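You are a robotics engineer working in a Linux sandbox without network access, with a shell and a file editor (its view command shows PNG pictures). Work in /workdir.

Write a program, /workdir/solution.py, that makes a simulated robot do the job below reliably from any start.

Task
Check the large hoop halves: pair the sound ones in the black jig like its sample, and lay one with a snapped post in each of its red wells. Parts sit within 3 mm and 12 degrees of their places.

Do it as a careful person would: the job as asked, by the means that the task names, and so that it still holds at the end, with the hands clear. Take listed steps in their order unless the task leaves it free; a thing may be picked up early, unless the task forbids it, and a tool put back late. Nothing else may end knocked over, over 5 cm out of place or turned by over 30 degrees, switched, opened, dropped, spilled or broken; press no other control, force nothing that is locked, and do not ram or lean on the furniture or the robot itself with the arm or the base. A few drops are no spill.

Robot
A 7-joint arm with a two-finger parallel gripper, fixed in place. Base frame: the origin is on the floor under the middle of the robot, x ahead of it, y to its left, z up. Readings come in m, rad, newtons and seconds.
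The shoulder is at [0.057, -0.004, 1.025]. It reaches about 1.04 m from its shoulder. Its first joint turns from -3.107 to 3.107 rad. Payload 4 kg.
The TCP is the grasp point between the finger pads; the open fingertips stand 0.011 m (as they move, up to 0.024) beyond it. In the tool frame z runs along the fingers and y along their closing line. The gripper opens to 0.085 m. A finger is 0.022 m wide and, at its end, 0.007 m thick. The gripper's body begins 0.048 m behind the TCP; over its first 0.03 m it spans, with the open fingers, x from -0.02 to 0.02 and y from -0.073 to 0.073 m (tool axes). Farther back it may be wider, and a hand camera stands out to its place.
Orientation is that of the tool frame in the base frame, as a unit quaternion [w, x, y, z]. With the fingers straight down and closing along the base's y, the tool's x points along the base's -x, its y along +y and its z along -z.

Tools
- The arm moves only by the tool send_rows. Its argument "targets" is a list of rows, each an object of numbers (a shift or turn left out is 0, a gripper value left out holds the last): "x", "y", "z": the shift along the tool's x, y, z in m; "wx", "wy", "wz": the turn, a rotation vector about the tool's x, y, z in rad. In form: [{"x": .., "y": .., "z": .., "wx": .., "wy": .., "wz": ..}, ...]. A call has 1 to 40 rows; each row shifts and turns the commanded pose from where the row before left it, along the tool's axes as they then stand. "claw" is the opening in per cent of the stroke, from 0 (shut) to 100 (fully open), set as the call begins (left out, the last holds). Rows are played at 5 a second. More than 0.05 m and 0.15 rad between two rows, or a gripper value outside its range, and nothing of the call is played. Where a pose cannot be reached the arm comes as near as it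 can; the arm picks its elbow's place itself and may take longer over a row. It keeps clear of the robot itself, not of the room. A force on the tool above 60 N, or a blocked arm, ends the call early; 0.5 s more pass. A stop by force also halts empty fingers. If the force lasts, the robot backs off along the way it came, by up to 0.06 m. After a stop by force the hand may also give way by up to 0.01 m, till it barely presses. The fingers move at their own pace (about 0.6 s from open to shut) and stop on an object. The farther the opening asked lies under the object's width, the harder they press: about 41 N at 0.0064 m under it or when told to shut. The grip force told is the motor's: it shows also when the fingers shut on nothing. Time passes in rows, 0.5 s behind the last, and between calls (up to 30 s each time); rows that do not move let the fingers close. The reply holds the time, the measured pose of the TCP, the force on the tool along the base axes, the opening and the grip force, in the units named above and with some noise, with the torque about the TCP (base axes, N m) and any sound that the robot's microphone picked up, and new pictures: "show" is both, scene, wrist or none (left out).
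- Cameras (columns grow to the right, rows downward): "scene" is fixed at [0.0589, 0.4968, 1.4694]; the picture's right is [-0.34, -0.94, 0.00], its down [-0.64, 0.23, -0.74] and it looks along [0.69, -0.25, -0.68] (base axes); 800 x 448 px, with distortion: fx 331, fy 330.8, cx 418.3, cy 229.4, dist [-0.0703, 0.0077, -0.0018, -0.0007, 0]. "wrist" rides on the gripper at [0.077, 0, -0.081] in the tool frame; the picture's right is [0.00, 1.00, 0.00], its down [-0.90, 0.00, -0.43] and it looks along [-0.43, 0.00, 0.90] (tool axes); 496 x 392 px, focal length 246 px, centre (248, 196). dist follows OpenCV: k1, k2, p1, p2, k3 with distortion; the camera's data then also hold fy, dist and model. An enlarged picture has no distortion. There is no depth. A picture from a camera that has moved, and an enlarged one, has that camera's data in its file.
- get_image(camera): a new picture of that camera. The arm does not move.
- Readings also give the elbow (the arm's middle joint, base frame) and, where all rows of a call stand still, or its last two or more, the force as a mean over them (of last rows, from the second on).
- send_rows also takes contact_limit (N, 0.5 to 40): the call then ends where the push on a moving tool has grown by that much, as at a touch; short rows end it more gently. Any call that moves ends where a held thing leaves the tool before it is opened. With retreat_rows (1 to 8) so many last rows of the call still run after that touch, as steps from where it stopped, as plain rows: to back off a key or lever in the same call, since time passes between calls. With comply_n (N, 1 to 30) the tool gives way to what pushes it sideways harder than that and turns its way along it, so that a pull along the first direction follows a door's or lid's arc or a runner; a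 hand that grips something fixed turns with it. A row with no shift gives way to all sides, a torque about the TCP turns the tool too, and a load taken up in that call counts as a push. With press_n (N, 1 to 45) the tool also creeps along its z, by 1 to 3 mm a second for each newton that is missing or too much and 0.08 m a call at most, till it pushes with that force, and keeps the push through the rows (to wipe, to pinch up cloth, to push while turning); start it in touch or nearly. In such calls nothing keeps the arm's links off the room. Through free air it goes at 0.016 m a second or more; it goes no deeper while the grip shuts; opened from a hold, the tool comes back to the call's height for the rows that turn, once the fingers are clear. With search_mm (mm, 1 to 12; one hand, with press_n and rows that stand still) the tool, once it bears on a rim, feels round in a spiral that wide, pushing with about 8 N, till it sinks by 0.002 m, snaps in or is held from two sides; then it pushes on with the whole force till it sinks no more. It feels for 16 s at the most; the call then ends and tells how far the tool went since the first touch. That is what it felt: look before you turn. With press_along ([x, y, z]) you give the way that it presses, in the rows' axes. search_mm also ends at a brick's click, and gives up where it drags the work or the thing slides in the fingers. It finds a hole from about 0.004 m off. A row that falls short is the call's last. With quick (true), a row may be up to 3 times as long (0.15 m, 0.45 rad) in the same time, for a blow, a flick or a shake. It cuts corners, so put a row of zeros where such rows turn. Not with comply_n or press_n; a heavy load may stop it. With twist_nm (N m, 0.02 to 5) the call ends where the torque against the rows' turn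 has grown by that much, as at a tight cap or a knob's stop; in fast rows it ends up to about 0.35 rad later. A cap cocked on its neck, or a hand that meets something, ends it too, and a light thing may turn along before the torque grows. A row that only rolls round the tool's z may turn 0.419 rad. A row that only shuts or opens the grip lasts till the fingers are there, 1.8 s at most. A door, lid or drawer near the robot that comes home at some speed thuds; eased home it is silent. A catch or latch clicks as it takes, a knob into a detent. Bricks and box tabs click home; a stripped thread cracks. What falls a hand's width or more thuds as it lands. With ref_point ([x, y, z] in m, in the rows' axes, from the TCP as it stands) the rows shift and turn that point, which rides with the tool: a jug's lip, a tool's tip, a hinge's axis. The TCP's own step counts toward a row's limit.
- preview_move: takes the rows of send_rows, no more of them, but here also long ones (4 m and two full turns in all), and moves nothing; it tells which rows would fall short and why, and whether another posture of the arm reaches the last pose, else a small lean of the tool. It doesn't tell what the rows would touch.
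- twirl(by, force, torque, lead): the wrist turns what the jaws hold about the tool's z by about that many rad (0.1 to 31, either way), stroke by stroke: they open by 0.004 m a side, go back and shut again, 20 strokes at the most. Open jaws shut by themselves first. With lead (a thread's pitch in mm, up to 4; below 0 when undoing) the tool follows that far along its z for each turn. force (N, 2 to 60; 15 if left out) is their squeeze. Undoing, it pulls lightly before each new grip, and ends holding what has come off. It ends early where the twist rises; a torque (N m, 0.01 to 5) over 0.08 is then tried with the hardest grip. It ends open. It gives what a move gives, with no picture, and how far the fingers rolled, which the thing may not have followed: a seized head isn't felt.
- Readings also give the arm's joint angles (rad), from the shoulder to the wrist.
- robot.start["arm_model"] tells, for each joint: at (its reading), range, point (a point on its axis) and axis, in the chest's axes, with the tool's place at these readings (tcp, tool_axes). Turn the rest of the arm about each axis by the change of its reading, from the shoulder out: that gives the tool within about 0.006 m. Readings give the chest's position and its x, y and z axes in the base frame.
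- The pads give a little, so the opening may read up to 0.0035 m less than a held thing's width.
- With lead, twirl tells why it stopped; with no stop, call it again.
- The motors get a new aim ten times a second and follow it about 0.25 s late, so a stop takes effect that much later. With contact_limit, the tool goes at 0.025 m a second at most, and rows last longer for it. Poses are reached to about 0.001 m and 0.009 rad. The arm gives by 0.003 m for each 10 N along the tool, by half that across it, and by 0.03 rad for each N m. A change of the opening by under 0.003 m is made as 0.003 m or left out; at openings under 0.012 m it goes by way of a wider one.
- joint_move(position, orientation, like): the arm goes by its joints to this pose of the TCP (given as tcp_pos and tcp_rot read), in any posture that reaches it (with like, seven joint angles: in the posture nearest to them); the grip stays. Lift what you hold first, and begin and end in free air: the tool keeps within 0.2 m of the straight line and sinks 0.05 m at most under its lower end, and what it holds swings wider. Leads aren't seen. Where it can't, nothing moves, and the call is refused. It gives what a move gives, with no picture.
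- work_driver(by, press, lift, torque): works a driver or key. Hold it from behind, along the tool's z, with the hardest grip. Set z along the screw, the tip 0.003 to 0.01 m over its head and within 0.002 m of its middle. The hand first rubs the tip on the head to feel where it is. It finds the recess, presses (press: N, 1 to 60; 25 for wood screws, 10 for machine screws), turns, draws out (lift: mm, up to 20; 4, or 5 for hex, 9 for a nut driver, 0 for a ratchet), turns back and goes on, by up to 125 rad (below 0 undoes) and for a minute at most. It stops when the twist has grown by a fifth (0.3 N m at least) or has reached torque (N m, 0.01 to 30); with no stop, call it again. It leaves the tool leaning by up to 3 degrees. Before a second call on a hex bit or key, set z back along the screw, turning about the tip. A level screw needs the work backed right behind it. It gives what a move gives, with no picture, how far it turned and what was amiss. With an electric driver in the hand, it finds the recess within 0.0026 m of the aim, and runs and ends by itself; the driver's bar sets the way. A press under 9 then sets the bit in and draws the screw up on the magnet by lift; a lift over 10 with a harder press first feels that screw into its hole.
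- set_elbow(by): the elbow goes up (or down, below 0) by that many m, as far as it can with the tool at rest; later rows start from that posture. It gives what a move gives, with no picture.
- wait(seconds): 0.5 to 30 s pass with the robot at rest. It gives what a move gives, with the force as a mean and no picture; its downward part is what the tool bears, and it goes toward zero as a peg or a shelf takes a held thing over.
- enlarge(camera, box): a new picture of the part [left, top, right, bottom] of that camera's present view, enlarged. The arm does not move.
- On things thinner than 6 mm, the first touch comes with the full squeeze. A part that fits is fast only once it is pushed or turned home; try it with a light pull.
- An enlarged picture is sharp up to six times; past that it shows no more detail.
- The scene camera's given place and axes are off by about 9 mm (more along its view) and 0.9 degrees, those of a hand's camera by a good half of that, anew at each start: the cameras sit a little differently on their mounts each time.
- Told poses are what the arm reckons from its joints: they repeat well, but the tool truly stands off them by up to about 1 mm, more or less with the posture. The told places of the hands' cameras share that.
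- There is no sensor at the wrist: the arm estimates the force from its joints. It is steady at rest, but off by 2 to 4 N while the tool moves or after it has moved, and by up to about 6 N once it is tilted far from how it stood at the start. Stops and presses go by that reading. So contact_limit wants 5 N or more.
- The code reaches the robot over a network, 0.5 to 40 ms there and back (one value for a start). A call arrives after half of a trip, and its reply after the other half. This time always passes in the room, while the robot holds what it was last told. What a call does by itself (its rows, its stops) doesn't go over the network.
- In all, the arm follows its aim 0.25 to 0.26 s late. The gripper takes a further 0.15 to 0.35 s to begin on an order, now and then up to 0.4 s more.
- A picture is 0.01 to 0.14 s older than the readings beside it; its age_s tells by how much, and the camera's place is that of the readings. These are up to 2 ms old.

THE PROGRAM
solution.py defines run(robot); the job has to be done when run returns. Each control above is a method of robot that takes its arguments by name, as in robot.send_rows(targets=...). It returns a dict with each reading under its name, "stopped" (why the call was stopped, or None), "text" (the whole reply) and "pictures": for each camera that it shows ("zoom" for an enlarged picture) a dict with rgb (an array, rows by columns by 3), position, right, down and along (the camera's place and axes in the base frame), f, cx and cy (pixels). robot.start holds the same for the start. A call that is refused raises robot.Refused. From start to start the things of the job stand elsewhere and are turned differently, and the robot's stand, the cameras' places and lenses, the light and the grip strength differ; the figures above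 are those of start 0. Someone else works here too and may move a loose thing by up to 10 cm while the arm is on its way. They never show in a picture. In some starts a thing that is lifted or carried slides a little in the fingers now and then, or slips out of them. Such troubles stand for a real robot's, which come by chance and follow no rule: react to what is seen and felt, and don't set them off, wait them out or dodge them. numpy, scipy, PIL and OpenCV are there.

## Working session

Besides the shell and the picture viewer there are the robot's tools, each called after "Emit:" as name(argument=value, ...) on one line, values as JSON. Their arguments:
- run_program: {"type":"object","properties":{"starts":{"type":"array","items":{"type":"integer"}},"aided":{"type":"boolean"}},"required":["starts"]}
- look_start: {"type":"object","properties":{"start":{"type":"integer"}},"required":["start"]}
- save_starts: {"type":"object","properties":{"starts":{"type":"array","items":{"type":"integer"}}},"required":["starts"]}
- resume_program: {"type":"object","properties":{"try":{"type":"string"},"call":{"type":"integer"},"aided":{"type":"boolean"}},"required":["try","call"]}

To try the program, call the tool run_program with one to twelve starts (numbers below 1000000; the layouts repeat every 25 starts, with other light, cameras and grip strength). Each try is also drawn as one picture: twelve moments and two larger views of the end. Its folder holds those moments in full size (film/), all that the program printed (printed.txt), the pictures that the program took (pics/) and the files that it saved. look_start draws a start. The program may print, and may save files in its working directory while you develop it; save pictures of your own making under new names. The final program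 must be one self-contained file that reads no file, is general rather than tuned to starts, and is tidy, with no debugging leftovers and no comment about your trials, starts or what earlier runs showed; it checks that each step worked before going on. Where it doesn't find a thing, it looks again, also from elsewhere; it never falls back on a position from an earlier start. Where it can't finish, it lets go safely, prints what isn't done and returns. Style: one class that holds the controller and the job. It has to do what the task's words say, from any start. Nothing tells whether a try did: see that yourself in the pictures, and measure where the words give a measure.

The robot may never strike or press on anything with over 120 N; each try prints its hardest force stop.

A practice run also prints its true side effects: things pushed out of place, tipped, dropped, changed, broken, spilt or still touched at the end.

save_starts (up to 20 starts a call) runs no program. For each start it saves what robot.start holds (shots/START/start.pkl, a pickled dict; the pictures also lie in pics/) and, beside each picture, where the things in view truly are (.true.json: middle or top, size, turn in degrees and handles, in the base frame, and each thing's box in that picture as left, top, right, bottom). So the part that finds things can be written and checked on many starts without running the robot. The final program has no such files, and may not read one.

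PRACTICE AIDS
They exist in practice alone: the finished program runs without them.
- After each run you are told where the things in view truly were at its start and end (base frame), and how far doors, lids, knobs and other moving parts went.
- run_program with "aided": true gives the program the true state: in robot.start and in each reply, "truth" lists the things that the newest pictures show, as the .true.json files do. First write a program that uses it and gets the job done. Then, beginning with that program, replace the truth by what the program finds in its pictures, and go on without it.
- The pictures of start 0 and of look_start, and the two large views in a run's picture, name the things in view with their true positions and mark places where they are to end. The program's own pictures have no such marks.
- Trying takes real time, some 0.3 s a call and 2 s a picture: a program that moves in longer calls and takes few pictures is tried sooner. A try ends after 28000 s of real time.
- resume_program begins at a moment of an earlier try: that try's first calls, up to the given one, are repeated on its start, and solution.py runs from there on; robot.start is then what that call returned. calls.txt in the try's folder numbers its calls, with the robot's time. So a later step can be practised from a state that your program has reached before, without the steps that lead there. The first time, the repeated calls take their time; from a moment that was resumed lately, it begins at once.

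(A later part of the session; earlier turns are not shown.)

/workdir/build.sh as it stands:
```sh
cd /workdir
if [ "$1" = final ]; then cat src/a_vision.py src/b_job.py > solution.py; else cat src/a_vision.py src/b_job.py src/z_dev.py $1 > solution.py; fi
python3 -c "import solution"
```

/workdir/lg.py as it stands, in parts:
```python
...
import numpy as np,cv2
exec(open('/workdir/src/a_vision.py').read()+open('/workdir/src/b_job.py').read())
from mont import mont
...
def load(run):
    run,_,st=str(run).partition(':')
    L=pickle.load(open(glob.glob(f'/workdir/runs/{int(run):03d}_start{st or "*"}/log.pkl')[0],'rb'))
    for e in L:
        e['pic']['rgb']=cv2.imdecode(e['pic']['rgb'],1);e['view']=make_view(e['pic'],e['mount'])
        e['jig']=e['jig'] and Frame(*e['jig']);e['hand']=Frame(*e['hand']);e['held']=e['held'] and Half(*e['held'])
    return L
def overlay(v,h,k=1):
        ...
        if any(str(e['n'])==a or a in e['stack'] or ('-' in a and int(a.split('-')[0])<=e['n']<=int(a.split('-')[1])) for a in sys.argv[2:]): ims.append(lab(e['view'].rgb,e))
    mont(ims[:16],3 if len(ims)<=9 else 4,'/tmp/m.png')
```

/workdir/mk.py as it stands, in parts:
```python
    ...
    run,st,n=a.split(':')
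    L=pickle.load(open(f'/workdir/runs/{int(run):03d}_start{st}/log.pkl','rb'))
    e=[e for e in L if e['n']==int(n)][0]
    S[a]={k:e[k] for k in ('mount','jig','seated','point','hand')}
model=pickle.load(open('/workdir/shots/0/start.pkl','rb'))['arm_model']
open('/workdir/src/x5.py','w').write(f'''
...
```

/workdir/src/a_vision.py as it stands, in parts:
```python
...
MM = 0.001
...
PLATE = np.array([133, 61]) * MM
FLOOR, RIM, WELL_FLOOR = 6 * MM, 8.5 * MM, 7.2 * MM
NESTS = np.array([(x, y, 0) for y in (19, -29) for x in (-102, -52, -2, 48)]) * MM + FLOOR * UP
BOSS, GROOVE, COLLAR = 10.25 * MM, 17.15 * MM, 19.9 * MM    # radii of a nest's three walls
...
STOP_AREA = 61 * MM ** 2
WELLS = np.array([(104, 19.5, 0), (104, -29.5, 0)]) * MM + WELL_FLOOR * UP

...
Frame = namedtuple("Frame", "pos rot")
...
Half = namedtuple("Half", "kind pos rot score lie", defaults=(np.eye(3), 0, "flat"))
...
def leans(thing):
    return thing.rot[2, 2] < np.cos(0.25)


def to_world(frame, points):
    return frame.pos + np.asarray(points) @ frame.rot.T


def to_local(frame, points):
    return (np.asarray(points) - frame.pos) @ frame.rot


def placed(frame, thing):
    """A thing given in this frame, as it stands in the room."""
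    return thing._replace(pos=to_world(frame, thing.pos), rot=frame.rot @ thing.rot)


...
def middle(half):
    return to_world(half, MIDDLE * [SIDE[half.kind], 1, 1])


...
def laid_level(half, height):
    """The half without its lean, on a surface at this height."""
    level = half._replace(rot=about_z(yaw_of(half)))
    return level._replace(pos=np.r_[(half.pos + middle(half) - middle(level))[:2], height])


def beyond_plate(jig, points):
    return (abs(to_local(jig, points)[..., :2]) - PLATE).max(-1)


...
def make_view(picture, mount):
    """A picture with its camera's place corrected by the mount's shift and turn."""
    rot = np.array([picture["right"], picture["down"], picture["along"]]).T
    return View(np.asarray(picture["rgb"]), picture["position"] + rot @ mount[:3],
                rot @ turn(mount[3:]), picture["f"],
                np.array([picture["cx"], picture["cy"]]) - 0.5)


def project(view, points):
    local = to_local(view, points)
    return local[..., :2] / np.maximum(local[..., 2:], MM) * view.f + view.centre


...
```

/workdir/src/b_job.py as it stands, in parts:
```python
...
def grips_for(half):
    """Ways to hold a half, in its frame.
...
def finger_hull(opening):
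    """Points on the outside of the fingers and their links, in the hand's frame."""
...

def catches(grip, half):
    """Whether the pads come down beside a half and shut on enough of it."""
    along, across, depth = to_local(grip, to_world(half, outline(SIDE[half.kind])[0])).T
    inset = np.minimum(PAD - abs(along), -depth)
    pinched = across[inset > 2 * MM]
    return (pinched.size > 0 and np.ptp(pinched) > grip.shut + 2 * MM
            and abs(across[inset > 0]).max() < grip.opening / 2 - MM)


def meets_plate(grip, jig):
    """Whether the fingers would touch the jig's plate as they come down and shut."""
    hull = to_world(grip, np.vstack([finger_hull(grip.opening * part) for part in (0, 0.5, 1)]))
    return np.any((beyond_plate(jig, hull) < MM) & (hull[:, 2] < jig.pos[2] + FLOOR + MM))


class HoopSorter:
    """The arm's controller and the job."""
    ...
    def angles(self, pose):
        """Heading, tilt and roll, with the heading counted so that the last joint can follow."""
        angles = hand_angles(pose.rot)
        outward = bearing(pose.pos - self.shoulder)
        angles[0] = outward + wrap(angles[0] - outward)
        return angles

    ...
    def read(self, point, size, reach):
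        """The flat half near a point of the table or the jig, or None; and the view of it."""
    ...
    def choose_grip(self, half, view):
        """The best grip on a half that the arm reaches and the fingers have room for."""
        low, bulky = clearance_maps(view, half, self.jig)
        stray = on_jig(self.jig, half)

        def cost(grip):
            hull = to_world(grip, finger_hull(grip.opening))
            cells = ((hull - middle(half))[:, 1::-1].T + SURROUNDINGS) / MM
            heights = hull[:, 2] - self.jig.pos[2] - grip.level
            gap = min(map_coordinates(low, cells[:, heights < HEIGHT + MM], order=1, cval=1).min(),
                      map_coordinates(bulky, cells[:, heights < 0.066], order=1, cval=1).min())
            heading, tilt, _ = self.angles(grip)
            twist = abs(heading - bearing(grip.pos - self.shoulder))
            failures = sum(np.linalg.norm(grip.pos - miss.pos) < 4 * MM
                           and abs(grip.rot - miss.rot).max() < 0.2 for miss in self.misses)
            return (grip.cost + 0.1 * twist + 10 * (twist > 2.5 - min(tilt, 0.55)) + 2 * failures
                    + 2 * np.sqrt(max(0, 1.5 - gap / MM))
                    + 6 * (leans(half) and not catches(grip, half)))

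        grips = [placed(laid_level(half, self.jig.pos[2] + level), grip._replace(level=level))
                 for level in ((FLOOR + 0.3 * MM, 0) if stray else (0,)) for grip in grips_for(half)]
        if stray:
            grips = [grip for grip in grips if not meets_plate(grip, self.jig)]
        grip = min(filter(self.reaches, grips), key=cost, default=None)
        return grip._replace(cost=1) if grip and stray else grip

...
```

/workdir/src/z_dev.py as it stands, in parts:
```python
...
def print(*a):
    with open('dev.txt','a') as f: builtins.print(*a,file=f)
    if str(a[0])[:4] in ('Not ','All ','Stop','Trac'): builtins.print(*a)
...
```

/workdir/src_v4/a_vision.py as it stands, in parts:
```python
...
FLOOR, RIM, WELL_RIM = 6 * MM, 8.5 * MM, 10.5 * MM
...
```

Emit:
resume_program(try="030_start289", call=209, aided=true)

```text
start 289: the program ran to its end; ended at 467 s after 76 calls; force stops 0; side effects: none; picture: runs/031_start289/film.png
truly, at the start (base frame, m): black pairing jig middle [0.725, -0.05, 0.767], turned -90.0 degrees; post half middle [0.612, -0.12, 0.764], turned -128.0 degrees; beaded catch half middle [0.613, 0.062, 0.764], turned -13.0 degrees; post half middle [0.631, -0.062, 0.764], turned -159.0 degrees; broken hoop half middle [0.627, 0.158, 0.764], turned 98.0 degrees; beaded catch half middle [0.598, 0.286, 0.764], turned 107.0 degrees; post half middle [0.754, 0.129, 0.764], turned -180.0 degrees; beaded catch half middle [0.696, 0.253, 0.764], turned -139.0 degrees; post half middle [0.723, 0.183, 0.764], turned -158.0 degrees; beaded catch half middle [0.707, 0.126, 0.764], turned -132.0 degrees; post half middle [0.78, -0.285, 0.764], turned 59.0 degrees; beaded catch half middle [0.688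, -0.327, 0.764], turned 44.0 degrees; post half middle [0.683, -0.228, 0.764], turned 149.0 degrees; beaded catch half middle [0.566, -0.186, 0.764], turned 74.0 degrees; broken hoop half middle [0.648, -0.412, 0.764], turned 22.0 degrees; post half middle [0.634, -0.246, 0.764], turned -157.0 degrees
truly, at the end (base frame, m): black pairing jig middle [0.725, -0.05, 0.767], turned -90.0 degrees; post half middle [0.743, 0.008, 0.77], turned -92.0 degrees; beaded catch half middle [0.743, -0.004, 0.77], turned -91.0 degrees; post half middle [0.744, -0.042, 0.77], turned -91.0 degrees; broken hoop half middle [0.627, 0.158, 0.764], turned 98.0 degrees; beaded catch half middle [0.611, 0.212, 0.764], turned -2.0 degrees; post half middle [0.754, 0.129, 0.764], turned -180.0 degrees; beaded catch half middle [0.696, 0.253, 0.764], turned -139.0 degrees; post half middle [0.723, 0.183, 0.764], turned -158.0 degrees; beaded catch half middle [0.707, 0.126, 0.764], turned -132.0 degrees; post half middle [0.78, -0.285, 0.764], turned 59.0 degrees; beaded catch half middle [0.688, -0.327, 0.764], turned 44.0 degrees; post half middle [0.683, -0.228, 0.764], turned 149.0 degrees; beaded catch half middle [0.743, -0.054, 0.77], turned -90.0 degrees; broken hoop half middle [0.648, -0.412, 0.764], turned 22.0 degrees; post half middle [0.744, -0.092, 0.77], turned -92.0 degrees
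30:289:209 fetched at try 5 catch [610.5 211.5 763.9] yaw -1.6 sc 1.00 | T beaded [0.611, 0.212, 0.764] -2.0 0
```

```bash
cd /workdir && grep -vE ' read|HANDLE|SETBACK' runs/031_start289/dev.txt | cut -c1-200 | uniq -f2
```

```text
[2 360]  LOOK standing catch [667.1  83.5 770.1] yaw -13.9 sc 1.00 0.17 | T beaded [0.667, 0.084, 0.768] -5.0 31
[4 362]  LOOK flat catch [667.1  83.6 769.4] yaw -14.2 sc 0.98 0.33 | T beaded [0.667, 0.084, 0.768] -5.0 31
[4 362]  GRIP (1, array([-0.49, -0.  ,  0.  ]), 0.038, 0.0063, True, True) r 0.612
[12 374]  RELEASE-EMPTY 0.026 0.6 [0.6705 0.0812 0.77  ]
[13 375]  drift [ 0.   0.  -0.1] -28.0
[14 377]  PICKFAIL 0.0372 0.0 z 28.9
[16 379]  LOOK flat catch [669.1  84.5 772.4] yaw -21.0 sc 0.88 1.11 | T beaded [0.669, 0.084, 0.768] -14.0 35
[18 381]  LOOK flat catch [668.4  83.8 768.9] yaw -24.8 sc 0.98 0.74 | T beaded [0.669, 0.084, 0.768] -14.0 35
[18 381]  GRIP (1, array([ 2.46, -0.  ,  0.  ]), 0.038, 0.0063, True, True) r 0.614
[26 395]  RELEASE-EMPTY 0.0252 0.7 [0.6712 0.0818 0.77  ]
[27 396]  drift [ 0.9 -0.1 -1.2] 141.0
[28 398]  PICKFAIL 0.0372 0.2 z 29.1
[30 402]  LOOK flat catch [669.5  84.4 769.6] yaw -38.5 sc 0.95 0.7 | T beaded [0.67, 0.085, 0.767] -27.0 39
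[32 404]  LOOK flat catch [670.1  85.4 772.5] yaw -34.1 sc 0.86 1.26 | T beaded [0.67, 0.085, 0.767] -27.0 39
[32 404]  GRIP (1, array([-0.84, -0.  ,  0.  ]), 0.038, 0.0063, True, True) r 0.616
[40 417]  RELEASE-EMPTY 0.0252 0.1 [0.6727 0.0826 0.7693]
[41 418]  drift [0. 0. 0.] -48.0
[42 419]  PICKFAIL 0.0372 0.1 z 29.3
[44 422]  LOOK flat STANDINGc [670.7  82.5 763.9] yaw -64.9 sc 0.00 False | T beaded [0.672, 0.085, 0.767] -35.0 50
[46 424]  LOOK standing STANDINGc [670.4  82.3 763.9] yaw -64.9 sc 0.00 False | T beaded [0.672, 0.085, 0.767] -35.0 50
[46 424]  GRIP (1, array([ 0.44, -0.  ,  0.  ]), 0.014, 0.0063, False, False) r 0.619
[54 436]  RELEASE-EMPTY 0.0 19.0 [0.6751 0.0841 0.7742]
[55 438]  drift [-0.7 -0.6 -0.2] 25.0
[56 439]  PICKFAIL 0.0129 0.1 z 33.1
[58 441]  LOOK standing catch [670.   80.2 770.6] yaw -16.6 sc 1.00 0.07 | T beaded [0.67, 0.081, 0.77] -16.0 0
[60 443]  LOOK flat catch [670.   80.2 770.3] yaw -16.7 sc 1.00 0.11 | T beaded [0.67, 0.081, 0.77] -16.0 0
[60 443]  GRIP (1, array([-0.54, -0.  ,  0.  ]), 0.038, 0.0063, False, True) r 0.613
[68 455]  pick 0.0311 17.1 z 9.7
[71 460]  drift [0. 0. 0.] -17.0
[74 464]  LOOK standing catch [610.5 211.5 763.9] yaw -1.6 sc 1.00 0.05 | T beaded [0.611, 0.212, 0.764] -2.0 0
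[75 467]  jig [0.22 0.17 0.  ] -0.01 8
```

```bash
cd /workdir && python3 - <<'E'
def rep(a,b):
    global s
    assert s.count(a)==1,a
    s=s.replace(a,b)
p='src/b_job.py'; s=open(p).read()
rep('''def catches(grip, half):
    """Whether the pads come down beside a half and shut on enough of it."""''','''def straddles(grip, half):
    """Whether the pads come down astride a half's wall, deep enough to hold it."""''')
rep('''    pinched = across[inset > 2 * MM]
    return (pinched.size > 0 and np.ptp(pinched) > grip.shut + 2 * MM
''','''    return (grip.shut < 3 * MM and np.sum(inset > 2 * MM) >= 4
''')
rep("not catches(grip, half)","not straddles(grip, half)")
rep('''        grips = [placed(laid_level(half, self.jig.pos[2] + level), grip._replace(level=level))
                 for level in ((FLOOR + 0.3 * MM, 0) if stray else (0,)) for grip in grips_for(half)]
''','''        levels = (FLOOR + 0.3 * MM, 0) if stray else (0,)
        grips = [placed(laid_level(half, self.jig.pos[2] + level), grip._replace(level=level))
                 for level in levels for grip in grips_for(half)]
''')
open(p,'w').write(s)
p='src/z_dev.py'; s=open(p).read()
rep("catches(","straddles(")
open(p,'w').write(s)
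E
sh build.sh src/x5.py
cat > t27.py <<'E'
from lg import *
model=pickle.load(open('/workdir/shots/0/start.pkl','rb'))
class R: start=model
ims=[]
for a in '30:289:209 30:289:291 24:9008:381 22:32:144 20:26:194 20:30:298 20:27:457 22:27:687 22:33:800 22:33:1076 22:38:510 20:28:161 20:29:762 25:13012:163 20:26:696 20:25:665'.split():
    run,st,n=a.split(':')
    e=[e for e in pickle.load(open(f'/workdir/runs/{int(run):03d}_start{st}/log.pkl','rb')) if e['n']==int(n)][0]
    e['pic']['rgb']=cv2.imdecode(e['pic']['rgb'],1); v=make_view(e['pic'],e['mount'])
    s=HoopSorter(R); s.mount,s.jig,s.seated=e['mount'],Frame(*e['jig']),{k:Half(*x) for k,x in e['seated'].items()}
    s.zoom=lambda *a:v
    h,_=s.read(e['point'],.14,.006); g=s.choose_grip(h,v)
    print(a,round(h.score,2),leans(h),s.angles(g).round(2),g.opening,g.shut,g.level,straddles(g,h))
    im=overlay(v,h,2)
    for p in project(v,to_world(g,finger_hull(g.opening)[:42])): cv2.circle(im,tuple(int(x) for x in p*2),2,(0,255,0),-1)
    c=(project(v,middle(h))*2).astype(int); im=im[max(c[1]-170,0):c[1]+170,max(c[0]-170,0):c[0]+170].copy()
    im=cv2.resize(im,(340,340));cv2.putText(im,a+f' t{s.angles(g)[1]:.2f} L{g.level*1000:.0f}',(5,18),0,.55,(255,255,0),2); ims.append(im)
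cv2.imwrite('/tmp/m.png',np.vstack([np.hstack(ims[i:i+4]) for i in range(0,16,4)])[...,::-1])
E
python3 t27.py
```

```text
30:289:209 0.97 True [0.54 0.55 0.  ] 0.019 0.0 0.0063 True
30:289:291 0.84 True [0.84 0.55 0.  ] 0.019 0.0 0.0063 True
24:9008:381 0.89 True [ 0.1 -0.   0. ] 0.019 0.002 0.0063 True
22:32:144 0.95 True [ 2.13 -0.    0.  ] 0.019 0.002 0.0063 True
20:26:194 0.88 True [0.54 0.55 0.  ] 0.019 0.0 0.0063 True
20:30:298 1.0 True [ 0.17 -0.    0.  ] 0.019 0.002 0.0063 True
20:27:457 0.91 True [-0.08 -0.    0.  ] 0.019 0.002 0.0063 True
22:27:687 0.88 True [ 0.07 -0.    0.  ] 0.019 0.002 0.0063 True
22:33:800 0.98 True [ 0.08 -0.    0.  ] 0.019 0.002 0.0063 True
22:33:1076 1.0 True [-0.18 -0.    0.  ] 0.019 0.002 0 True
22:38:510 1.0 True [0.78 0.55 0.  ] 0.019 0.0 0.0063 True
20:28:161 0.97 True [-0.76  0.55  0.  ] 0.019 0.0 0.0063 True
20:29:762 1.0 True [-0.56 -0.    0.  ] 0.019 0.002 0.0063 True
25:13012:163 1.0 True [1.21 0.55 0.  ] 0.019 0.0 0.0063 True
20:26:696 0.87 True [-0.35  0.55  0.  ] 0.019 0.0 0.0063 True
20:25:665 0.91 True [1.03 0.55 0.  ] 0.019 0.0 0.0063 True
```

View /tmp/m.png

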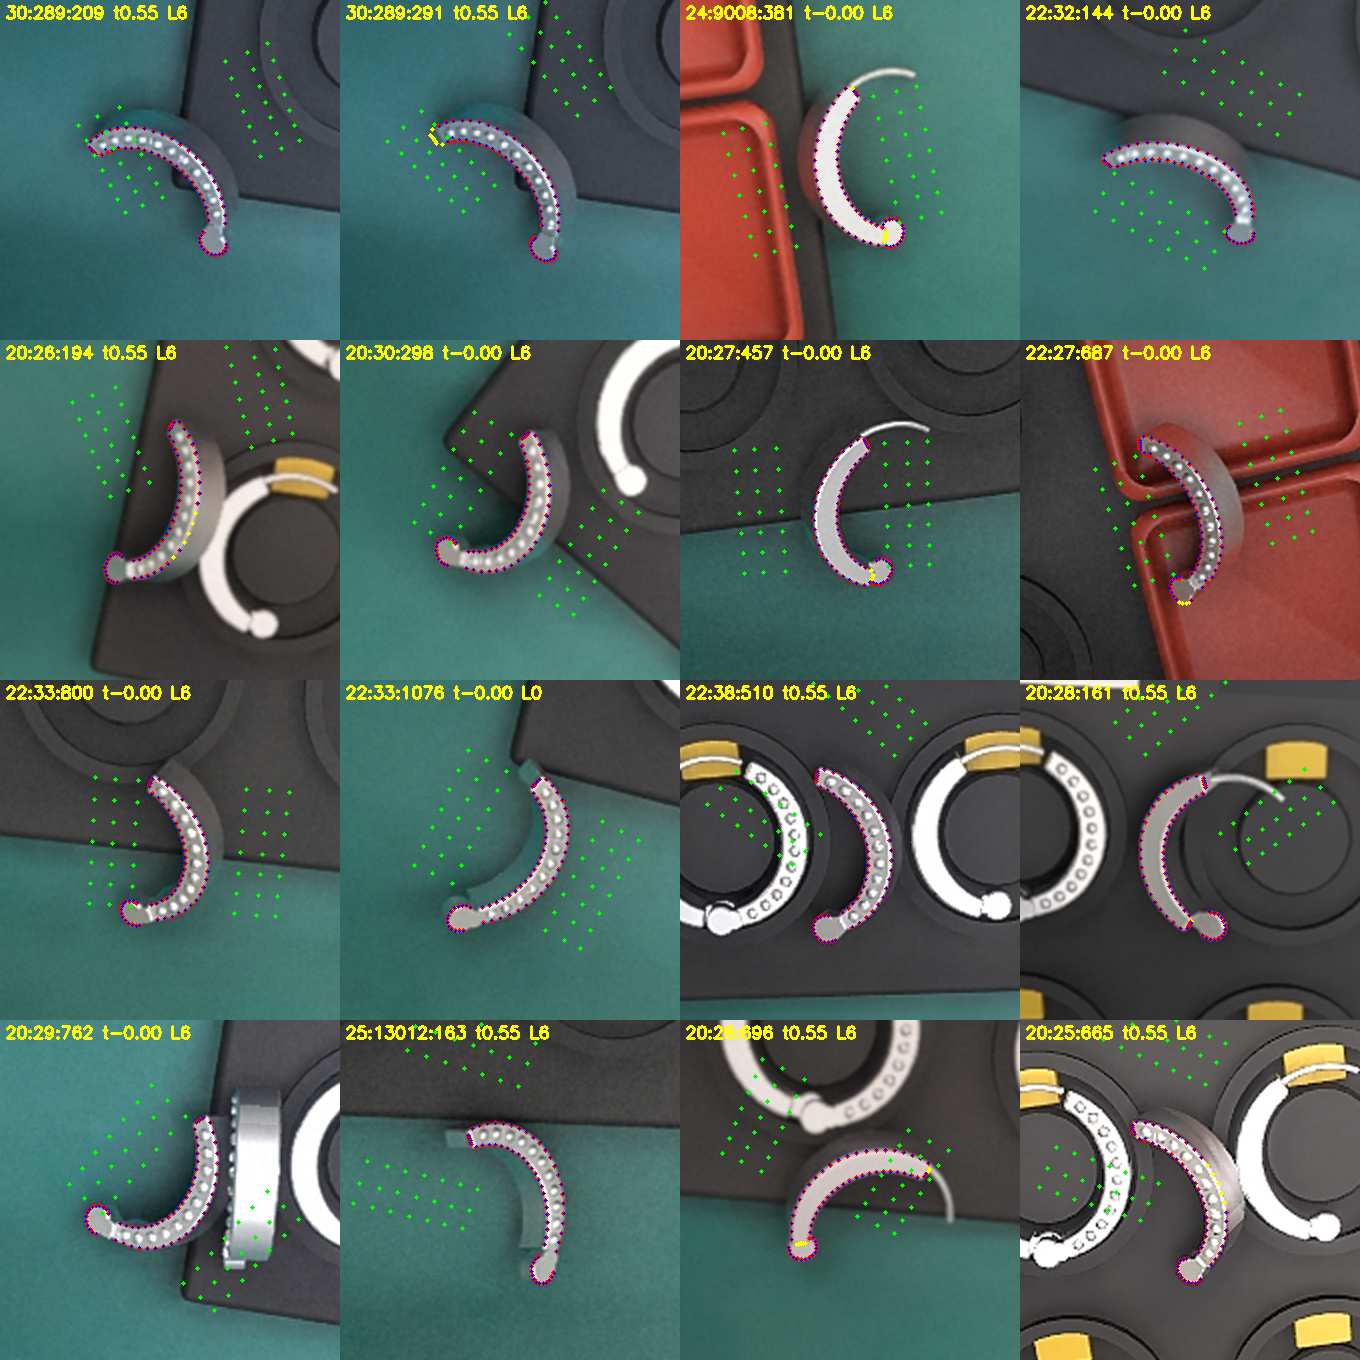

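```bash
cd /workdir && python3 - <<'E'
def rep(a,b):
    global s
    assert s.count(a)==1,a
    s=s.replace(a,b)
p='src/a_vision.py'; s=open(p).read()
rep("FLOOR, RIM, WELL_FLOOR = 6 * MM, 8.5 * MM, 7.2 * MM\n","FLOOR, RIM = 6 * MM, 8.5 * MM\n")
rep("WELLS = np.array(","WELL_FLOOR, WELL_RIM, WELL_WIDTH = 7.2 * MM, 10.5 * MM, 46 * MM\nWELLS = np.array(")
open(p,'w').write(s)
p='src/b_job.py'; s=open(p).read()
rep('''def meets_plate(grip, jig):
    """Whether the fingers would touch the jig's plate as they come down and shut."""''','''def meets_jig(grip, jig):
    """Whether the fingers would touch the plate or a well as they come down and shut."""''')
rep('''    return np.any((beyond_plate(jig, hull) < MM) & (hull[:, 2] < jig.pos[2] + FLOOR + MM))
''','''    local = to_local(jig, hull)
    over_well = abs(local[:, None] - WELLS)[..., :2].max(2).min(1) < WELL_WIDTH / 2 + MM
    ground = np.where(over_well, WELL_RIM, FLOOR + MM)
    return np.any((beyond_plate(jig, hull) < MM) & (local[:, 2] < ground))
''')
rep("meets_plate(grip, self.jig)","meets_jig(grip, self.jig)")
rep("levels = (FLOOR + 0.3 * MM, 0) if","levels = (FLOOR + 0.3 * MM, WELL_FLOOR + 0.7 * MM, 0) if")
rep("+ 6 * (leans(half)","+ 4 * (leans(half)")
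open(p,'w').write(s)
E
sh build.sh src/x5.py; python3 t27.py
```

```text
30:289:209 0.97 True [0.54 0.55 0.  ] 0.019 0.0 0.0063 True
30:289:291 0.84 True [ 0.4   0.55 -0.  ] 0.019 0.0 0.0079 True
24:9008:381 0.89 True [ 0.1 -0.   0. ] 0.019 0.002 0.0079 True
22:32:144 0.95 True [ 2.13 -0.    0.  ] 0.019 0.002 0.0063 True
20:26:194 0.88 True [0.54 0.55 0.  ] 0.019 0.0 0.0063 True
20:30:298 1.0 True [ 0.17 -0.    0.  ] 0.019 0.002 0.0063 True
20:27:457 0.91 True [-0.08 -0.    0.  ] 0.019 0.002 0.0063 True
22:27:687 0.88 True [ 0.07 -0.    0.  ] 0.019 0.002 0.0079 True
22:33:800 0.98 True [ 0.08 -0.    0.  ] 0.019 0.002 0.0063 True
22:33:1076 1.0 True [-0.18 -0.    0.  ] 0.019 0.002 0 True
22:38:510 1.0 True [0.78 0.55 0.  ] 0.019 0.0 0.0063 True
20:28:161 0.97 True [-0.76  0.55  0.  ] 0.019 0.0 0.0063 True
20:29:762 1.0 True [-0.56 -0.    0.  ] 0.019 0.002 0.0063 True
25:13012:163 1.0 True [1.21 0.55 0.  ] 0.019 0.0 0.0063 True
20:26:696 0.87 True [-0.35  0.55  0.  ] 0.019 0.0 0.0063 True
20:25:665 0.91 True [1.03 0.55 0.  ] 0.019 0.0 0.0063 True
```

Emit:
resume_program(try="030_start289", call=209, aided=true)

```text
start 289: the program ran to its end; ended at 386 s after 20 calls; force stops 0; side effects: none; picture: runs/032_start289/film.png
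truly, at the start (base frame, m): black pairing jig middle [0.725, -0.05, 0.767], turned -90.0 degrees; post half middle [0.612, -0.12, 0.764], turned -128.0 degrees; beaded catch half middle [0.613, 0.062, 0.764], turned -13.0 degrees; post half middle [0.631, -0.062, 0.764], turned -159.0 degrees; broken hoop half middle [0.627, 0.158, 0.764], turned 98.0 degrees; beaded catch half middle [0.598, 0.286, 0.764], turned 107.0 degrees; post half middle [0.754, 0.129, 0.764], turned -180.0 degrees; beaded catch half middle [0.696, 0.253, 0.764], turned -139.0 degrees; post half middle [0.723, 0.183, 0.764], turned -158.0 degrees; beaded catch half middle [0.707, 0.126, 0.764], turned -132.0 degrees; post half middle [0.78, -0.285, 0.764], turned 59.0 degrees; beaded catch half middle [0.688, -0.327, 0.764], turned 44.0 degrees; post half middle [0.683, -0.228, 0.764], turned 149.0 degrees; beaded catch half middle [0.566, -0.186, 0.764], turned 74.0 degrees; broken hoop half middle [0.648, -0.412, 0.764], turned 22.0 degrees; post half middle [0.634, -0.246, 0.764], turned -157.0 degrees
truly, at the end (base frame, m): black pairing jig middle [0.725, -0.05, 0.767], turned -90.0 degrees; post half middle [0.743, 0.008, 0.77], turned -91.0 degrees; beaded catch half middle [0.743, -0.004, 0.77], turned -91.0 degrees; post half middle [0.744, -0.042, 0.77], turned -91.0 degrees; broken hoop half middle [0.627, 0.158, 0.764], turned 98.0 degrees; beaded catch half middle [0.606, 0.212, 0.764], turned -7.0 degrees; post half middle [0.754, 0.129, 0.764], turned -180.0 degrees; beaded catch half middle [0.696, 0.253, 0.764], turned -139.0 degrees; post half middle [0.723, 0.183, 0.764], turned -158.0 degrees; beaded catch half middle [0.707, 0.126, 0.764], turned -132.0 degrees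; post half middle [0.78, -0.285, 0.764], turned 59.0 degrees; beaded catch half middle [0.688, -0.327, 0.764], turned 44.0 degrees; post half middle [0.683, -0.228, 0.764], turned 149.0 degrees; beaded catch half middle [0.743, -0.054, 0.77], turned -90.0 degrees; broken hoop half middle [0.648, -0.412, 0.764], turned 22.0 degrees; post half middle [0.744, -0.092, 0.77], turned -92.0 degrees
30:289:209 fetched at try 1 broken [605.8 213.7 763.9] yaw 158.4 sc 0.71 | T beaded [0.606, 0.212, 0.764] -7.0 0
```

Emit:
resume_program(try="024_start9008", call=381, aided=true)

```text
start 9008: the program ran to its end; ended at 641 s after 20 calls; force stops 0; side effects: none; picture: runs/033_start9008/film.png
truly, at the start (base frame, m): black pairing jig middle [0.725, 0.05, 0.767], turned -90.0 degrees; post half middle [0.547, -0.097, 0.764], turned -93.0 degrees; beaded catch half middle [0.623, 0.142, 0.764], turned 79.0 degrees; post half middle [0.558, 0.166, 0.764], turned -129.0 degrees; broken hoop half middle [0.642, 0.276, 0.764], turned -52.0 degrees; beaded catch half middle [0.726, 0.339, 0.764], turned -44.0 degrees; post half middle [0.564, 0.351, 0.764], turned -82.0 degrees; beaded catch half middle [0.628, 0.362, 0.764], turned 5.0 degrees; post half middle [0.734, 0.276, 0.764], turned 40.0 degrees; beaded catch half middle [0.603, -0.008, 0.764], turned 175.0 degrees; post half middle [0.568, 0.048, 0.764], turned -50.0 degrees; beaded catch half middle [0.887, -0.161, 0.764], turned -141.0 degrees; post half middle [0.709, -0.127, 0.764], turned 39.0 degrees; beaded catch half middle [0.636, -0.147, 0.764], turned 119.0 degrees; broken hoop half middle [0.809, -0.327, 0.764], turned -126.0 degrees; post half middle [0.719, -0.23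, 0.764], turned -7.0 degrees
truly, at the end (base frame, m): black pairing jig middle [0.725, 0.05, 0.767], turned -90.0 degrees; post half middle [0.743, 0.007, 0.77], turned -90.0 degrees; beaded catch half middle [0.743, 0.045, 0.77], turned -91.0 degrees; post half middle [0.744, 0.058, 0.77], turned -92.0 degrees; broken hoop half middle [0.642, 0.276, 0.764], turned -52.0 degrees; beaded catch half middle [0.695, 0.096, 0.77], turned -91.0 degrees; post half middle [0.695, 0.158, 0.77], turned -92.0 degrees; beaded catch half middle [0.694, 0.146, 0.77], turned -90.0 degrees; post half middle [0.734, 0.276, 0.764], turned 40.0 degrees; beaded catch half middle [0.743, 0.096, 0.77], turned -89.0 degrees; post half middle [0.744, 0.107, 0.77], turned -91.0 degrees; beaded catch half middle [0.887, -0.161, 0.764], turned -141.0 degrees; post half middle [0.695, 0.107, 0.77], turned -92.0 degrees; beaded catch half middle [0.743, -0.004, 0.77], turned -89.0 degrees; broken hoop half middle [0.809, -0.327, 0.764], turned -126.0 degrees; post half middle [0.707, -0.096, 0.764], turned -106.0 degrees
24:9008:381 fetched at try 2 None | T none
```

Emit:
resume_program(try="025_start13012", call=163, aided=true)

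```text
start 13012: the program ran to its end; ended at 302 s after 18 calls; force stops 0; side effects: none; picture: runs/034_start13012/film.png
truly, at the start (base frame, m): black pairing jig middle [0.675, 0.05, 0.767], turned -90.0 degrees; post half middle [0.488, 0.072, 0.764], turned 32.0 degrees; beaded catch half middle [0.627, 0.317, 0.764], turned -1.0 degrees; post half middle [0.619, 0.391, 0.764], turned -97.0 degrees; broken hoop half middle [0.537, 0.307, 0.764], turned -165.0 degrees; beaded catch half middle [0.504, -0.063, 0.764], turned 29.0 degrees; post half middle [0.712, 0.309, 0.764], turned 177.0 degrees; beaded catch half middle [0.602, 0.449, 0.764], turned 96.0 degrees; post half middle [0.652, 0.236, 0.764], turned 26.0 degrees; beaded catch half middle [0.796, -0.171, 0.764], turned 172.0 degrees; post half middle [0.553, -0.005, 0.764], turned 91.0 degrees; beaded catch half middle [0.503, 0.122, 0.764], turned -97.0 degrees; post half middle [0.647, -0.2, 0.764], turned -167.0 degrees; beaded catch half middle [0.533, -0.269, 0.764], turned 55.0 degrees; broken hoop half middle [0.877, -0.126, 0.764], turned -94.0 degrees; post half middle [0.55, -0.163, 0.764], turned -132.0 degrees
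truly, at the end (base frame, m): black pairing jig middle [0.675, 0.05, 0.767], turned -90.0 degrees; post half middle [0.694, 0.107, 0.77], turned -92.0 degrees; beaded catch half middle [0.627, 0.317, 0.764], turned -1.0 degrees; post half middle [0.619, 0.391, 0.764], turned -97.0 degrees; broken hoop half middle [0.537, 0.307, 0.764], turned -165.0 degrees; beaded catch half middle [0.633, -0.15, 0.764], turned -87.0 degrees; post half middle [0.712, 0.309, 0.764], turned 177.0 degrees; beaded catch half middle [0.602, 0.449, 0.764], turned 96.0 degrees; post half middle [0.652, 0.236, 0.764], turned 26.0 degrees; post half middle [0.693, 0.058, 0.77], turned -91.0 degrees; beaded catch half middle [0.584, 0.274, 0.764], turned -84.0 degrees; post half middle [0.647, -0.2, 0.764], turned -167.0 degrees; beaded catch half middle [0.533, -0.269, 0.764], turned 55.0 degrees; post half middle [0.536, -0.233, 0.764], turned -153.0 degrees; beaded catch half middle [0.692, 0.096, 0.77], turned -90.0 degrees; broken parts tray middle [0.81, -0.035, 0.77], turned 86.0 degrees
25:13012:163 fetched at try 1 None | T beaded [0.633, -0.15, 0.764] -87.0 0
```

Emit:
resume_program(try="022_start32", call=144, aided=true)

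```text
start 32: the program ran to its end; ended at 266 s after 30 calls; force stops 0; side effects: none; picture: runs/035_start32/film.png
truly, at the start (base frame, m): black pairing jig middle [0.371, 0.513, 0.767], turned -45.0 degrees; post half middle [0.621, 0.486, 0.764], turned -85.0 degrees; beaded catch half middle [0.133, 0.645, 0.764], turned -139.0 degrees; post half middle [0.103, 0.528, 0.764], turned -47.0 degrees; broken hoop half middle [0.247, 0.472, 0.764], turned 118.0 degrees; beaded catch half middle [0.227, 0.407, 0.764], turned -21.0 degrees; post half middle [0.057, 0.686, 0.764], turned 20.0 degrees; beaded catch half middle [0.195, 0.614, 0.764], turned -138.0 degrees; post half middle [0.191, 0.689, 0.764], turned -102.0 degrees; beaded catch half middle [0.484, 0.242, 0.764], turned -67.0 degrees; post half middle [0.168, 0.574, 0.764], turned 75.0 degrees; beaded catch half middle [0.554, 0.313, 0.764], turned -33.0 degrees; post half middle [0.323, 0.329, 0.764], turned -88.0 degrees; beaded catch half middle [0.534, 0.379, 0.764], turned -24.0 degrees; broken hoop half middle [0.469, 0.319, 0.764], turned 93.0 degrees; post half middle [0.596, 0.391, 0.764], turned 28.0 degrees
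truly, at the end (base frame, m): black pairing jig middle [0.374, 0.514, 0.767], turned -45.0 degrees; post half middle [0.621, 0.486, 0.764], turned -85.0 degrees; beaded catch half middle [0.133, 0.645, 0.764], turned -139.0 degrees; post half middle [0.345, 0.567, 0.77], turned -46.0 degrees; broken hoop half middle [0.247, 0.472, 0.764], turned 118.0 degrees; beaded catch half middle [0.205, 0.521, 0.764], turned -13.0 degrees; post half middle [0.057, 0.686, 0.764], turned 20.0 degrees; beaded catch half middle [0.195, 0.614, 0.764], turned -138.0 degrees; post half middle [0.191, 0.689, 0.764], turned -102.0 degrees; beaded catch half middle [0.484, 0.242, 0.764], turned -67.0 degrees; post half middle [0.168, 0.574, 0.764], turned 75.0 degrees; beaded catch half middle [0.554, 0.313, 0.764], turned -33.0 degrees; post half middle [0.085, 0.586, 0.764], turned -43.0 degrees; beaded catch half middle [0.534, 0.379, 0.764], turned -24.0 degrees; broken hoop half middle [0.469, 0.319, 0.764], turned 93.0 degrees; beaded catch half middle [0.123, 0.546, 0.765], turned 147.0 degrees
22:32:144 fetched at try 1 STANDINGc [125.6 544.7 764.2] yaw 56.9 sc 0.00 | T none
```

Emit:
resume_program(try="020_start30", call=298, aided=true)

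```text
start 30: the program ran to its end; ended at 502 s after 18 calls; force stops 0; side effects: none; picture: runs/036_start30/film.png
truly, at the start (base frame, m): black pairing jig middle [0.625, 0.3, 0.767], turned -90.0 degrees; post half middle [0.55, 0.133, 0.764], turned -127.0 degrees; beaded catch half middle [0.623, 0.533, 0.764], turned -38.0 degrees; post half middle [0.449, 0.544, 0.764], turned 168.0 degrees; broken hoop half middle [0.511, 0.64, 0.764], turned 56.0 degrees; beaded catch half middle [0.548, 0.478, 0.764], turned -51.0 degrees; post half middle [0.446, 0.409, 0.764], turned -50.0 degrees; beaded catch half middle [0.499, 0.432, 0.764], turned -19.0 degrees; post half middle [0.662, 0.67, 0.764], turned 133.0 degrees; beaded catch half middle [0.544, 0.005, 0.764], turned 14.0 degrees; post half middle [0.65, 0.054, 0.764], turned 111.0 degrees; beaded catch half middle [0.635, -0.011, 0.764], turned 35.0 degrees; post half middle [0.483, -0.056, 0.764], turned 110.0 degrees; beaded catch half middle [0.471, 0.094, 0.764], turned 152.0 degrees; broken hoop half middle [0.495, 0.167, 0.764], turned -3.0 degrees; post half middle [0.714, 0.024, 0.764], turned 132.0 degrees
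truly, at the end (base frame, m): black pairing jig middle [0.625, 0.3, 0.767], turned -90.0 degrees; post half middle [0.643, 0.307, 0.77], turned -91.0 degrees; beaded catch half middle [0.623, 0.533, 0.764], turned -38.0 degrees; post half middle [0.449, 0.544, 0.764], turned 168.0 degrees; broken hoop half middle [0.511, 0.64, 0.764], turned 56.0 degrees; beaded catch half middle [0.548, 0.478, 0.764], turned -51.0 degrees; post half middle [0.644, 0.257, 0.77], turned -92.0 degrees; beaded catch half middle [0.501, 0.41, 0.764], turned -101.0 degrees; beaded catch half middle [0.642, 0.345, 0.77], turned -89.0 degrees; post half middle [0.595, 0.408, 0.77], turned -91.0 degrees; beaded catch half middle [0.643, 0.295, 0.77], turned -89.0 degrees; post half middle [0.643, 0.358, 0.77], turned -90.0 degrees; beaded catch half middle [0.643, 0.246, 0.77], turned -90.0 degrees; broken hoop half middle [0.495, 0.167, 0.764], turned -3.0 degrees; post half middle [0.714, 0.024, 0.764], turned 132.0 degrees; beaded catch half middle [0.667, 0.132, 0.764], turned 94.0 degrees
20:30:298 fetched at try 1 STANDINGc [499.2 408.3 763.8] yaw 61.1 sc 0.00 | T beaded [0.501, 0.41, 0.764] -101.0 0
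```

```bash
cd /workdir && for r in 032 033 034 035 036; do echo == $r; grep -E 'GRIP|pick|PICK|EMPTY|jig|JIG|!!' runs/${r}_start*/dev.txt | cut -c1-150; done
```

```text
== 032
[4 361]  GRIP (1, array([0.54, 0.55, 0.  ]), 0.019, 0.0063, True, True) r 0.612
[12 374]  pick 0.0056 23.9 z 14.4
[19 386]  jig [ 0.   -0.01  0.  ] -0.0 8
== 033
[4 619]  GRIP (1, array([ 0.1, -0. ,  0. ]), 0.019, 0.0079, True, True) r 0.655
[10 630]  RELEASE-EMPTY 0.0021 0.1 [ 0.7051 -0.0866  0.7712]
[12 633]  PICKFAIL 0.0181 0.0 z 30.8
[19 642]  jig [-0.08 -0.07  0.  ] -0.04 8
== 034
[4 276]  GRIP (1, array([1.21, 0.55, 0.  ]), 0.019, 0.0063, True, True) r 0.542
[10 289]  pick 0.0037 33.3 z 15.6
   !! 12 send_rows ["stopped in row 2: the force on the tool changed by as much as was asked; the commanded pose now lies on the row's line, as far al
[17 302]  jig [ 0.05 -0.24  0.  ] 0.07 8
== 035
[4 231]  GRIP (1, array([ 2.12, -0.  ,  0.  ]), 0.019, 0.0063, True, True) r 0.536
[22 254]  pick 0.0079 31.6 z 11.6
   !! 24 send_rows ["stopped in row 2: the force on the tool changed by as much as was asked; the commanded pose now lies on the row's line, as far al
[29 266]  JIGMOVED [2.43 1.4  0.  ] 0.28 8
== 036
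[4 481]  GRIP (1, array([ 0.18, -0.  ,  0.  ]), 0.019, 0.0063, True, True) r 0.663
[10 492]  pick 0.0053 21.1 z 14.3
   !! 12 send_rows ["stopped in row 2: the force on the tool changed by as much as was asked; the commanded pose now lies on the row's line, as far al
[17 502]  jig [ 0.06 -0.02  0.  ] -0.02 7
```

Emit:
resume_program(try="020_start26", call=194, aided=true)

```text
start 26: the program ran to its end; ended at 360 s after 18 calls; force stops 0; side effects: none; picture: runs/037_start26/film.png
truly, at the start (base frame, m): black pairing jig middle [0.675, 0.0, 0.767], turned -90.0 degrees; post half middle [0.529, 0.236, 0.764], turned 154.0 degrees; beaded catch half middle [0.568, 0.001, 0.764], turned 90.0 degrees; post half middle [0.59, 0.216, 0.764], turned 105.0 degrees; broken hoop half middle [0.587, 0.109, 0.764], turned -11.0 degrees; beaded catch half middle [0.663, 0.348, 0.764], turned -135.0 degrees; post half middle [0.722, 0.334, 0.764], turned 172.0 degrees; beaded catch half middle [0.633, 0.267, 0.764], turned -167.0 degrees; post half middle [0.532, 0.167, 0.764], turned -130.0 degrees; beaded catch half middle [0.602, -0.265, 0.764], turned -97.0 degrees; post half middle [0.545, -0.339, 0.764], turned -142.0 degrees; beaded catch half middle [0.543, -0.087, 0.764], turned -14.0 degrees; post half middle [0.641, -0.205, 0.764], turned 156.0 degrees; beaded catch half middle [0.781, -0.211, 0.764], turned -91.0 degrees; broken hoop half middle [0.568, -0.196, 0.764], turned 169.0 degrees; post half middle [0.621, -0.34, 0.764], turned 128.0 degrees
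truly, at the end (base frame, m): black pairing jig middle [0.675, 0.0, 0.767], turned -90.0 degrees; post half middle [0.693, 0.007, 0.77], turned -91.0 degrees; beaded catch half middle [0.693, -0.004, 0.77], turned -91.0 degrees; post half middle [0.693, -0.042, 0.77], turned -91.0 degrees; broken hoop half middle [0.587, 0.109, 0.764], turned -11.0 degrees; beaded catch half middle [0.663, 0.348, 0.764], turned -135.0 degrees; post half middle [0.722, 0.334, 0.764], turned 172.0 degrees; beaded catch half middle [0.606, 0.197, 0.764], turned -84.0 degrees; post half middle [0.693, 0.058, 0.77], turned -91.0 degrees; beaded catch half middle [0.693, -0.055, 0.77], turned -90.0 degrees; post half middle [0.644, 0.107, 0.77], turned -93.0 degrees; beaded catch half middle [0.692, 0.045, 0.77], turned -90.0 degrees; post half middle [0.641, -0.205, 0.764], turned 156.0 degrees; beaded catch half middle [0.781, -0.211, 0.764], turned -91.0 degrees; broken hoop half middle [0.568, -0.196, 0.764], turned 169.0 degrees; post half middle [0.621, -0.34, 0.764], turned 128.0 degrees
20:26:194 fetched at try 1 None | T beaded [0.606, 0.197, 0.764] -84.0 0
```

Emit:
resume_program(try="020_start28", call=161, aided=true)

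```text
start 28: the program ran to its end; ended at 274 s after 26 calls; force stops 0; side effects: none; picture: runs/038_start28/film.png
truly, at the start (base frame, m): black pairing jig middle [0.725, -0.05, 0.767], turned -90.0 degrees; post half middle [0.616, 0.012, 0.764], turned 91.0 degrees; beaded catch half middle [0.639, 0.116, 0.764], turned 81.0 degrees; post half middle [0.676, 0.33, 0.764], turned -115.0 degrees; broken hoop half middle [0.657, 0.183, 0.764], turned 81.0 degrees; beaded catch half middle [0.569, -0.082, 0.764], turned 24.0 degrees; post half middle [0.709, 0.157, 0.764], turned 123.0 degrees; beaded catch half middle [0.69, 0.269, 0.764], turned 17.0 degrees; post half middle [0.562, 0.119, 0.764], turned 80.0 degrees; beaded catch half middle [0.705, -0.355, 0.764], turned -54.0 degrees; post half middle [0.601, -0.229, 0.764], turned -62.0 degrees; beaded catch half middle [0.893, -0.265, 0.764], turned -24.0 degrees; post half middle [0.682, -0.259, 0.764], turned 62.0 degrees; beaded catch half middle [0.569, -0.285, 0.764], turned -151.0 degrees; broken hoop half middle [0.644, -0.324, 0.764], turned -85.0 degrees; post half middle [0.588, -0.165, 0.764], turned -86.0 degrees
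truly, at the end (base frame, m): black pairing jig middle [0.725, -0.05, 0.767], turned -90.0 degrees; post half middle [0.595, 0.035, 0.764], turned -94.0 degrees; beaded catch half middle [0.639, 0.116, 0.764], turned 81.0 degrees; post half middle [0.676, 0.33, 0.764], turned -115.0 degrees; broken hoop half middle [0.657, 0.183, 0.764], turned 81.0 degrees; beaded catch half middle [0.569, -0.082, 0.764], turned 24.0 degrees; post half middle [0.709, 0.157, 0.764], turned 123.0 degrees; beaded catch half middle [0.69, 0.269, 0.764], turned 17.0 degrees; post half middle [0.614, 0.236, 0.764], turned 89.0 degrees; beaded catch half middle [0.705, -0.355, 0.764], turned -54.0 degrees; post half middle [0.601, -0.229, 0.764], turned -62.0 degrees; beaded catch half middle [0.893, -0.265, 0.764], turned -24.0 degrees; post half middle [0.682, -0.259, 0.764], turned 62.0 degrees; beaded catch half middle [0.569, -0.285, 0.764], turned -151.0 degrees; broken hoop half middle [0.644, -0.324, 0.764], turned -85.0 degrees; post half middle [0.615, -0.152, 0.764], turned -133.0 degrees
20:28:161 fetched at try 1 None | T none
```

Emit:
resume_program(try="020_start27", call=457, aided=true)

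```text
start 27: the program ran to its end; ended at 803 s after 37 calls; force stops 0; side effects: none; picture: runs/039_start27/film.png
truly, at the start (base frame, m): black pairing jig middle [0.675, -0.05, 0.767], turned -90.0 degrees; post half middle [0.559, 0.058, 0.764], turned -125.0 degrees; beaded catch half middle [0.601, 0.14, 0.764], turned 96.0 degrees; post half middle [0.669, 0.175, 0.764], turned -68.0 degrees; broken hoop half middle [0.509, 0.066, 0.764], turned -180.0 degrees; beaded catch half middle [0.64, 0.294, 0.764], turned -104.0 degrees; post half middle [0.583, 0.221, 0.764], turned 1.0 degrees; beaded catch half middle [0.683, 0.121, 0.764], turned 70.0 degrees; post half middle [0.564, -0.026, 0.764], turned 60.0 degrees; beaded catch half middle [0.581, -0.213, 0.764], turned 163.0 degrees; post half middle [0.504, -0.242, 0.764], turned -113.0 degrees; beaded catch half middle [0.685, -0.369, 0.764], turned -2.0 degrees; post half middle [0.838, -0.249, 0.764], turned 41.0 degrees; beaded catch half middle [0.5, -0.076, 0.764], turned -176.0 degrees; broken hoop half middle [0.627, -0.274, 0.764], turned -39.0 degrees; post half middle [0.646, -0.419, 0.764], turned -157.0 degrees
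truly, at the end (base frame, m): black pairing jig middle [0.676, -0.052, 0.767], turned -90.0 degrees; post half middle [0.695, -0.044, 0.77], turned -89.0 degrees; beaded catch half middle [0.683, -0.05, 0.773], turned 0.0 degrees; post half middle [0.669, 0.175, 0.764], turned -68.0 degrees; broken hoop half middle [0.509, 0.066, 0.764], turned -180.0 degrees; beaded catch half middle [0.64, 0.294, 0.764], turned -104.0 degrees; post half middle [0.695, -0.094, 0.77], turned -92.0 degrees; beaded catch half middle [0.694, -0.106, 0.77], turned -90.0 degrees; post half middle [0.694, 0.006, 0.77], turned -91.0 degrees; beaded catch half middle [0.695, -0.056, 0.77], turned -88.0 degrees; post half middle [0.566, -0.312, 0.764], turned -72.0 degrees; beaded catch half middle [0.685, -0.369, 0.764], turned -2.0 degrees; beaded catch half middle [0.694, -0.006, 0.77], turned -89.0 degrees; broken hoop half middle [0.627, -0.274, 0.764], turned -39.0 degrees; post half middle [0.646, -0.419, 0.764], turned -157.0 degrees; beaded catch half middle [0.715, -0.316, 0.764], turned 145.0 degrees
20:27:457 fetched at try 2 post [ 564.  -310.8  763.8] yaw -71.9 sc 0.91 | T post h [0.566, -0.312, 0.764] -72.0 0
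```

Emit:
resume_program(try="022_start38", call=510, aided=true)

```text
start 38: the program ran to its end; ended at 897 s after 41 calls; force stops 0; side effects: none; picture: runs/040_start38/film.png
truly, at the start (base frame, m): black pairing jig middle [0.675, -0.05, 0.767], turned -90.0 degrees; post half middle [0.553, -0.259, 0.764], turned 131.0 degrees; beaded catch half middle [0.559, -0.016, 0.764], turned -35.0 degrees; post half middle [0.582, 0.175, 0.764], turned 29.0 degrees; broken hoop half middle [0.567, 0.229, 0.764], turned -148.0 degrees; beaded catch half middle [0.644, 0.252, 0.764], turned -46.0 degrees; post half middle [0.524, 0.144, 0.764], turned 28.0 degrees; beaded catch half middle [0.584, 0.118, 0.764], turned -137.0 degrees; post half middle [0.511, 0.005, 0.764], turned 27.0 degrees; beaded catch half middle [0.705, 0.239, 0.764], turned -79.0 degrees; post half middle [0.513, -0.171, 0.764], turned 86.0 degrees; beaded catch half middle [0.611, -0.309, 0.764], turned -140.0 degrees; post half middle [0.673, -0.358, 0.764], turned -140.0 degrees; beaded catch half middle [0.611, -0.228, 0.764], turned 41.0 degrees; broken hoop half middle [0.758, -0.225, 0.764], turned 175.0 degrees; post half middle [0.568, -0.111, 0.764], turned -135.0 degrees
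truly, at the end (base frame, m): black pairing jig middle [0.675, -0.05, 0.767], turned -90.0 degrees; post half middle [0.693, -0.092, 0.77], turned -91.0 degrees; beaded catch half middle [0.693, -0.005, 0.77], turned -90.0 degrees; post half middle [0.646, 0.057, 0.77], turned -92.0 degrees; broken hoop half middle [0.567, 0.229, 0.764], turned -148.0 degrees; beaded catch half middle [0.645, -0.004, 0.77], turned -90.0 degrees; post half middle [0.693, 0.008, 0.77], turned -92.0 degrees; beaded catch half middle [0.693, -0.054, 0.77], turned -89.0 degrees; post half middle [0.645, -0.043, 0.77], turned -93.0 degrees; beaded catch half middle [0.632, 0.138, 0.764], turned -41.0 degrees; post half middle [0.645, 0.008, 0.77], turned -90.0 degrees; beaded catch half middle [0.646, 0.046, 0.77], turned -91.0 degrees; post half middle [0.673, -0.358, 0.764], turned -140.0 degrees; beaded catch half middle [0.693, -0.105, 0.77], turned -90.0 degrees; broken hoop half middle [0.758, -0.225, 0.764], turned 175.0 degrees; post half middle [0.693, -0.042, 0.77], turned -91.0 degrees
22:38:510 fetched at try 3 None | T beaded [0.632, 0.138, 0.764] -41.0 0
```

Emit:
resume_program(try="022_start27", call=687, aided=true)

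```text
start 27: the program ran to its end; ended at 1078 s after 20 calls; force stops 0; side effects: none; picture: runs/041_start27/film.png
truly, at the start (base frame, m): black pairing jig middle [0.675, -0.05, 0.767], turned -90.0 degrees; post half middle [0.559, 0.058, 0.764], turned -125.0 degrees; beaded catch half middle [0.601, 0.14, 0.764], turned 96.0 degrees; post half middle [0.669, 0.175, 0.764], turned -68.0 degrees; broken hoop half middle [0.509, 0.066, 0.764], turned -180.0 degrees; beaded catch half middle [0.64, 0.294, 0.764], turned -104.0 degrees; post half middle [0.583, 0.221, 0.764], turned 1.0 degrees; beaded catch half middle [0.683, 0.121, 0.764], turned 70.0 degrees; post half middle [0.564, -0.026, 0.764], turned 60.0 degrees; beaded catch half middle [0.581, -0.213, 0.764], turned 163.0 degrees; post half middle [0.504, -0.242, 0.764], turned -113.0 degrees; beaded catch half middle [0.685, -0.369, 0.764], turned -2.0 degrees; post half middle [0.838, -0.249, 0.764], turned 41.0 degrees; beaded catch half middle [0.5, -0.076, 0.764], turned -176.0 degrees; broken hoop half middle [0.627, -0.274, 0.764], turned -39.0 degrees; post half middle [0.646, -0.419, 0.764], turned -157.0 degrees
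truly, at the end (base frame, m): black pairing jig middle [0.675, -0.05, 0.767], turned -90.0 degrees; post half middle [0.693, 0.008, 0.77], turned -92.0 degrees; beaded catch half middle [0.693, -0.054, 0.77], turned -91.0 degrees; post half middle [0.669, 0.175, 0.764], turned -68.0 degrees; broken hoop half middle [0.509, 0.066, 0.764], turned -180.0 degrees; beaded catch half middle [0.64, 0.294, 0.764], turned -104.0 degrees; post half middle [0.694, -0.042, 0.77], turned -92.0 degrees; beaded catch half middle [0.683, 0.121, 0.764], turned 70.0 degrees; post half middle [0.646, 0.229, 0.764], turned -68.0 degrees; beaded catch half middle [0.566, -0.309, 0.765], turned -14.0 degrees; post half middle [0.694, -0.092, 0.77], turned -91.0 degrees; beaded catch half middle [0.685, -0.369, 0.764], turned -2.0 degrees; beaded catch half middle [0.692, -0.004, 0.77], turned -90.0 degrees; broken hoop half middle [0.627, -0.274, 0.764], turned -39.0 degrees; post half middle [0.646, -0.419, 0.764], turned -157.0 degrees; beaded catch half middle [0.715, -0.316, 0.764], turned 145.0 degrees
22:27:687 fetched at try 1 STANDINGc [ 563.7 -308.7  763.5] yaw 76.0 sc 0.00 | T beaded [0.566, -0.309, 0.765] -14.0 90
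```

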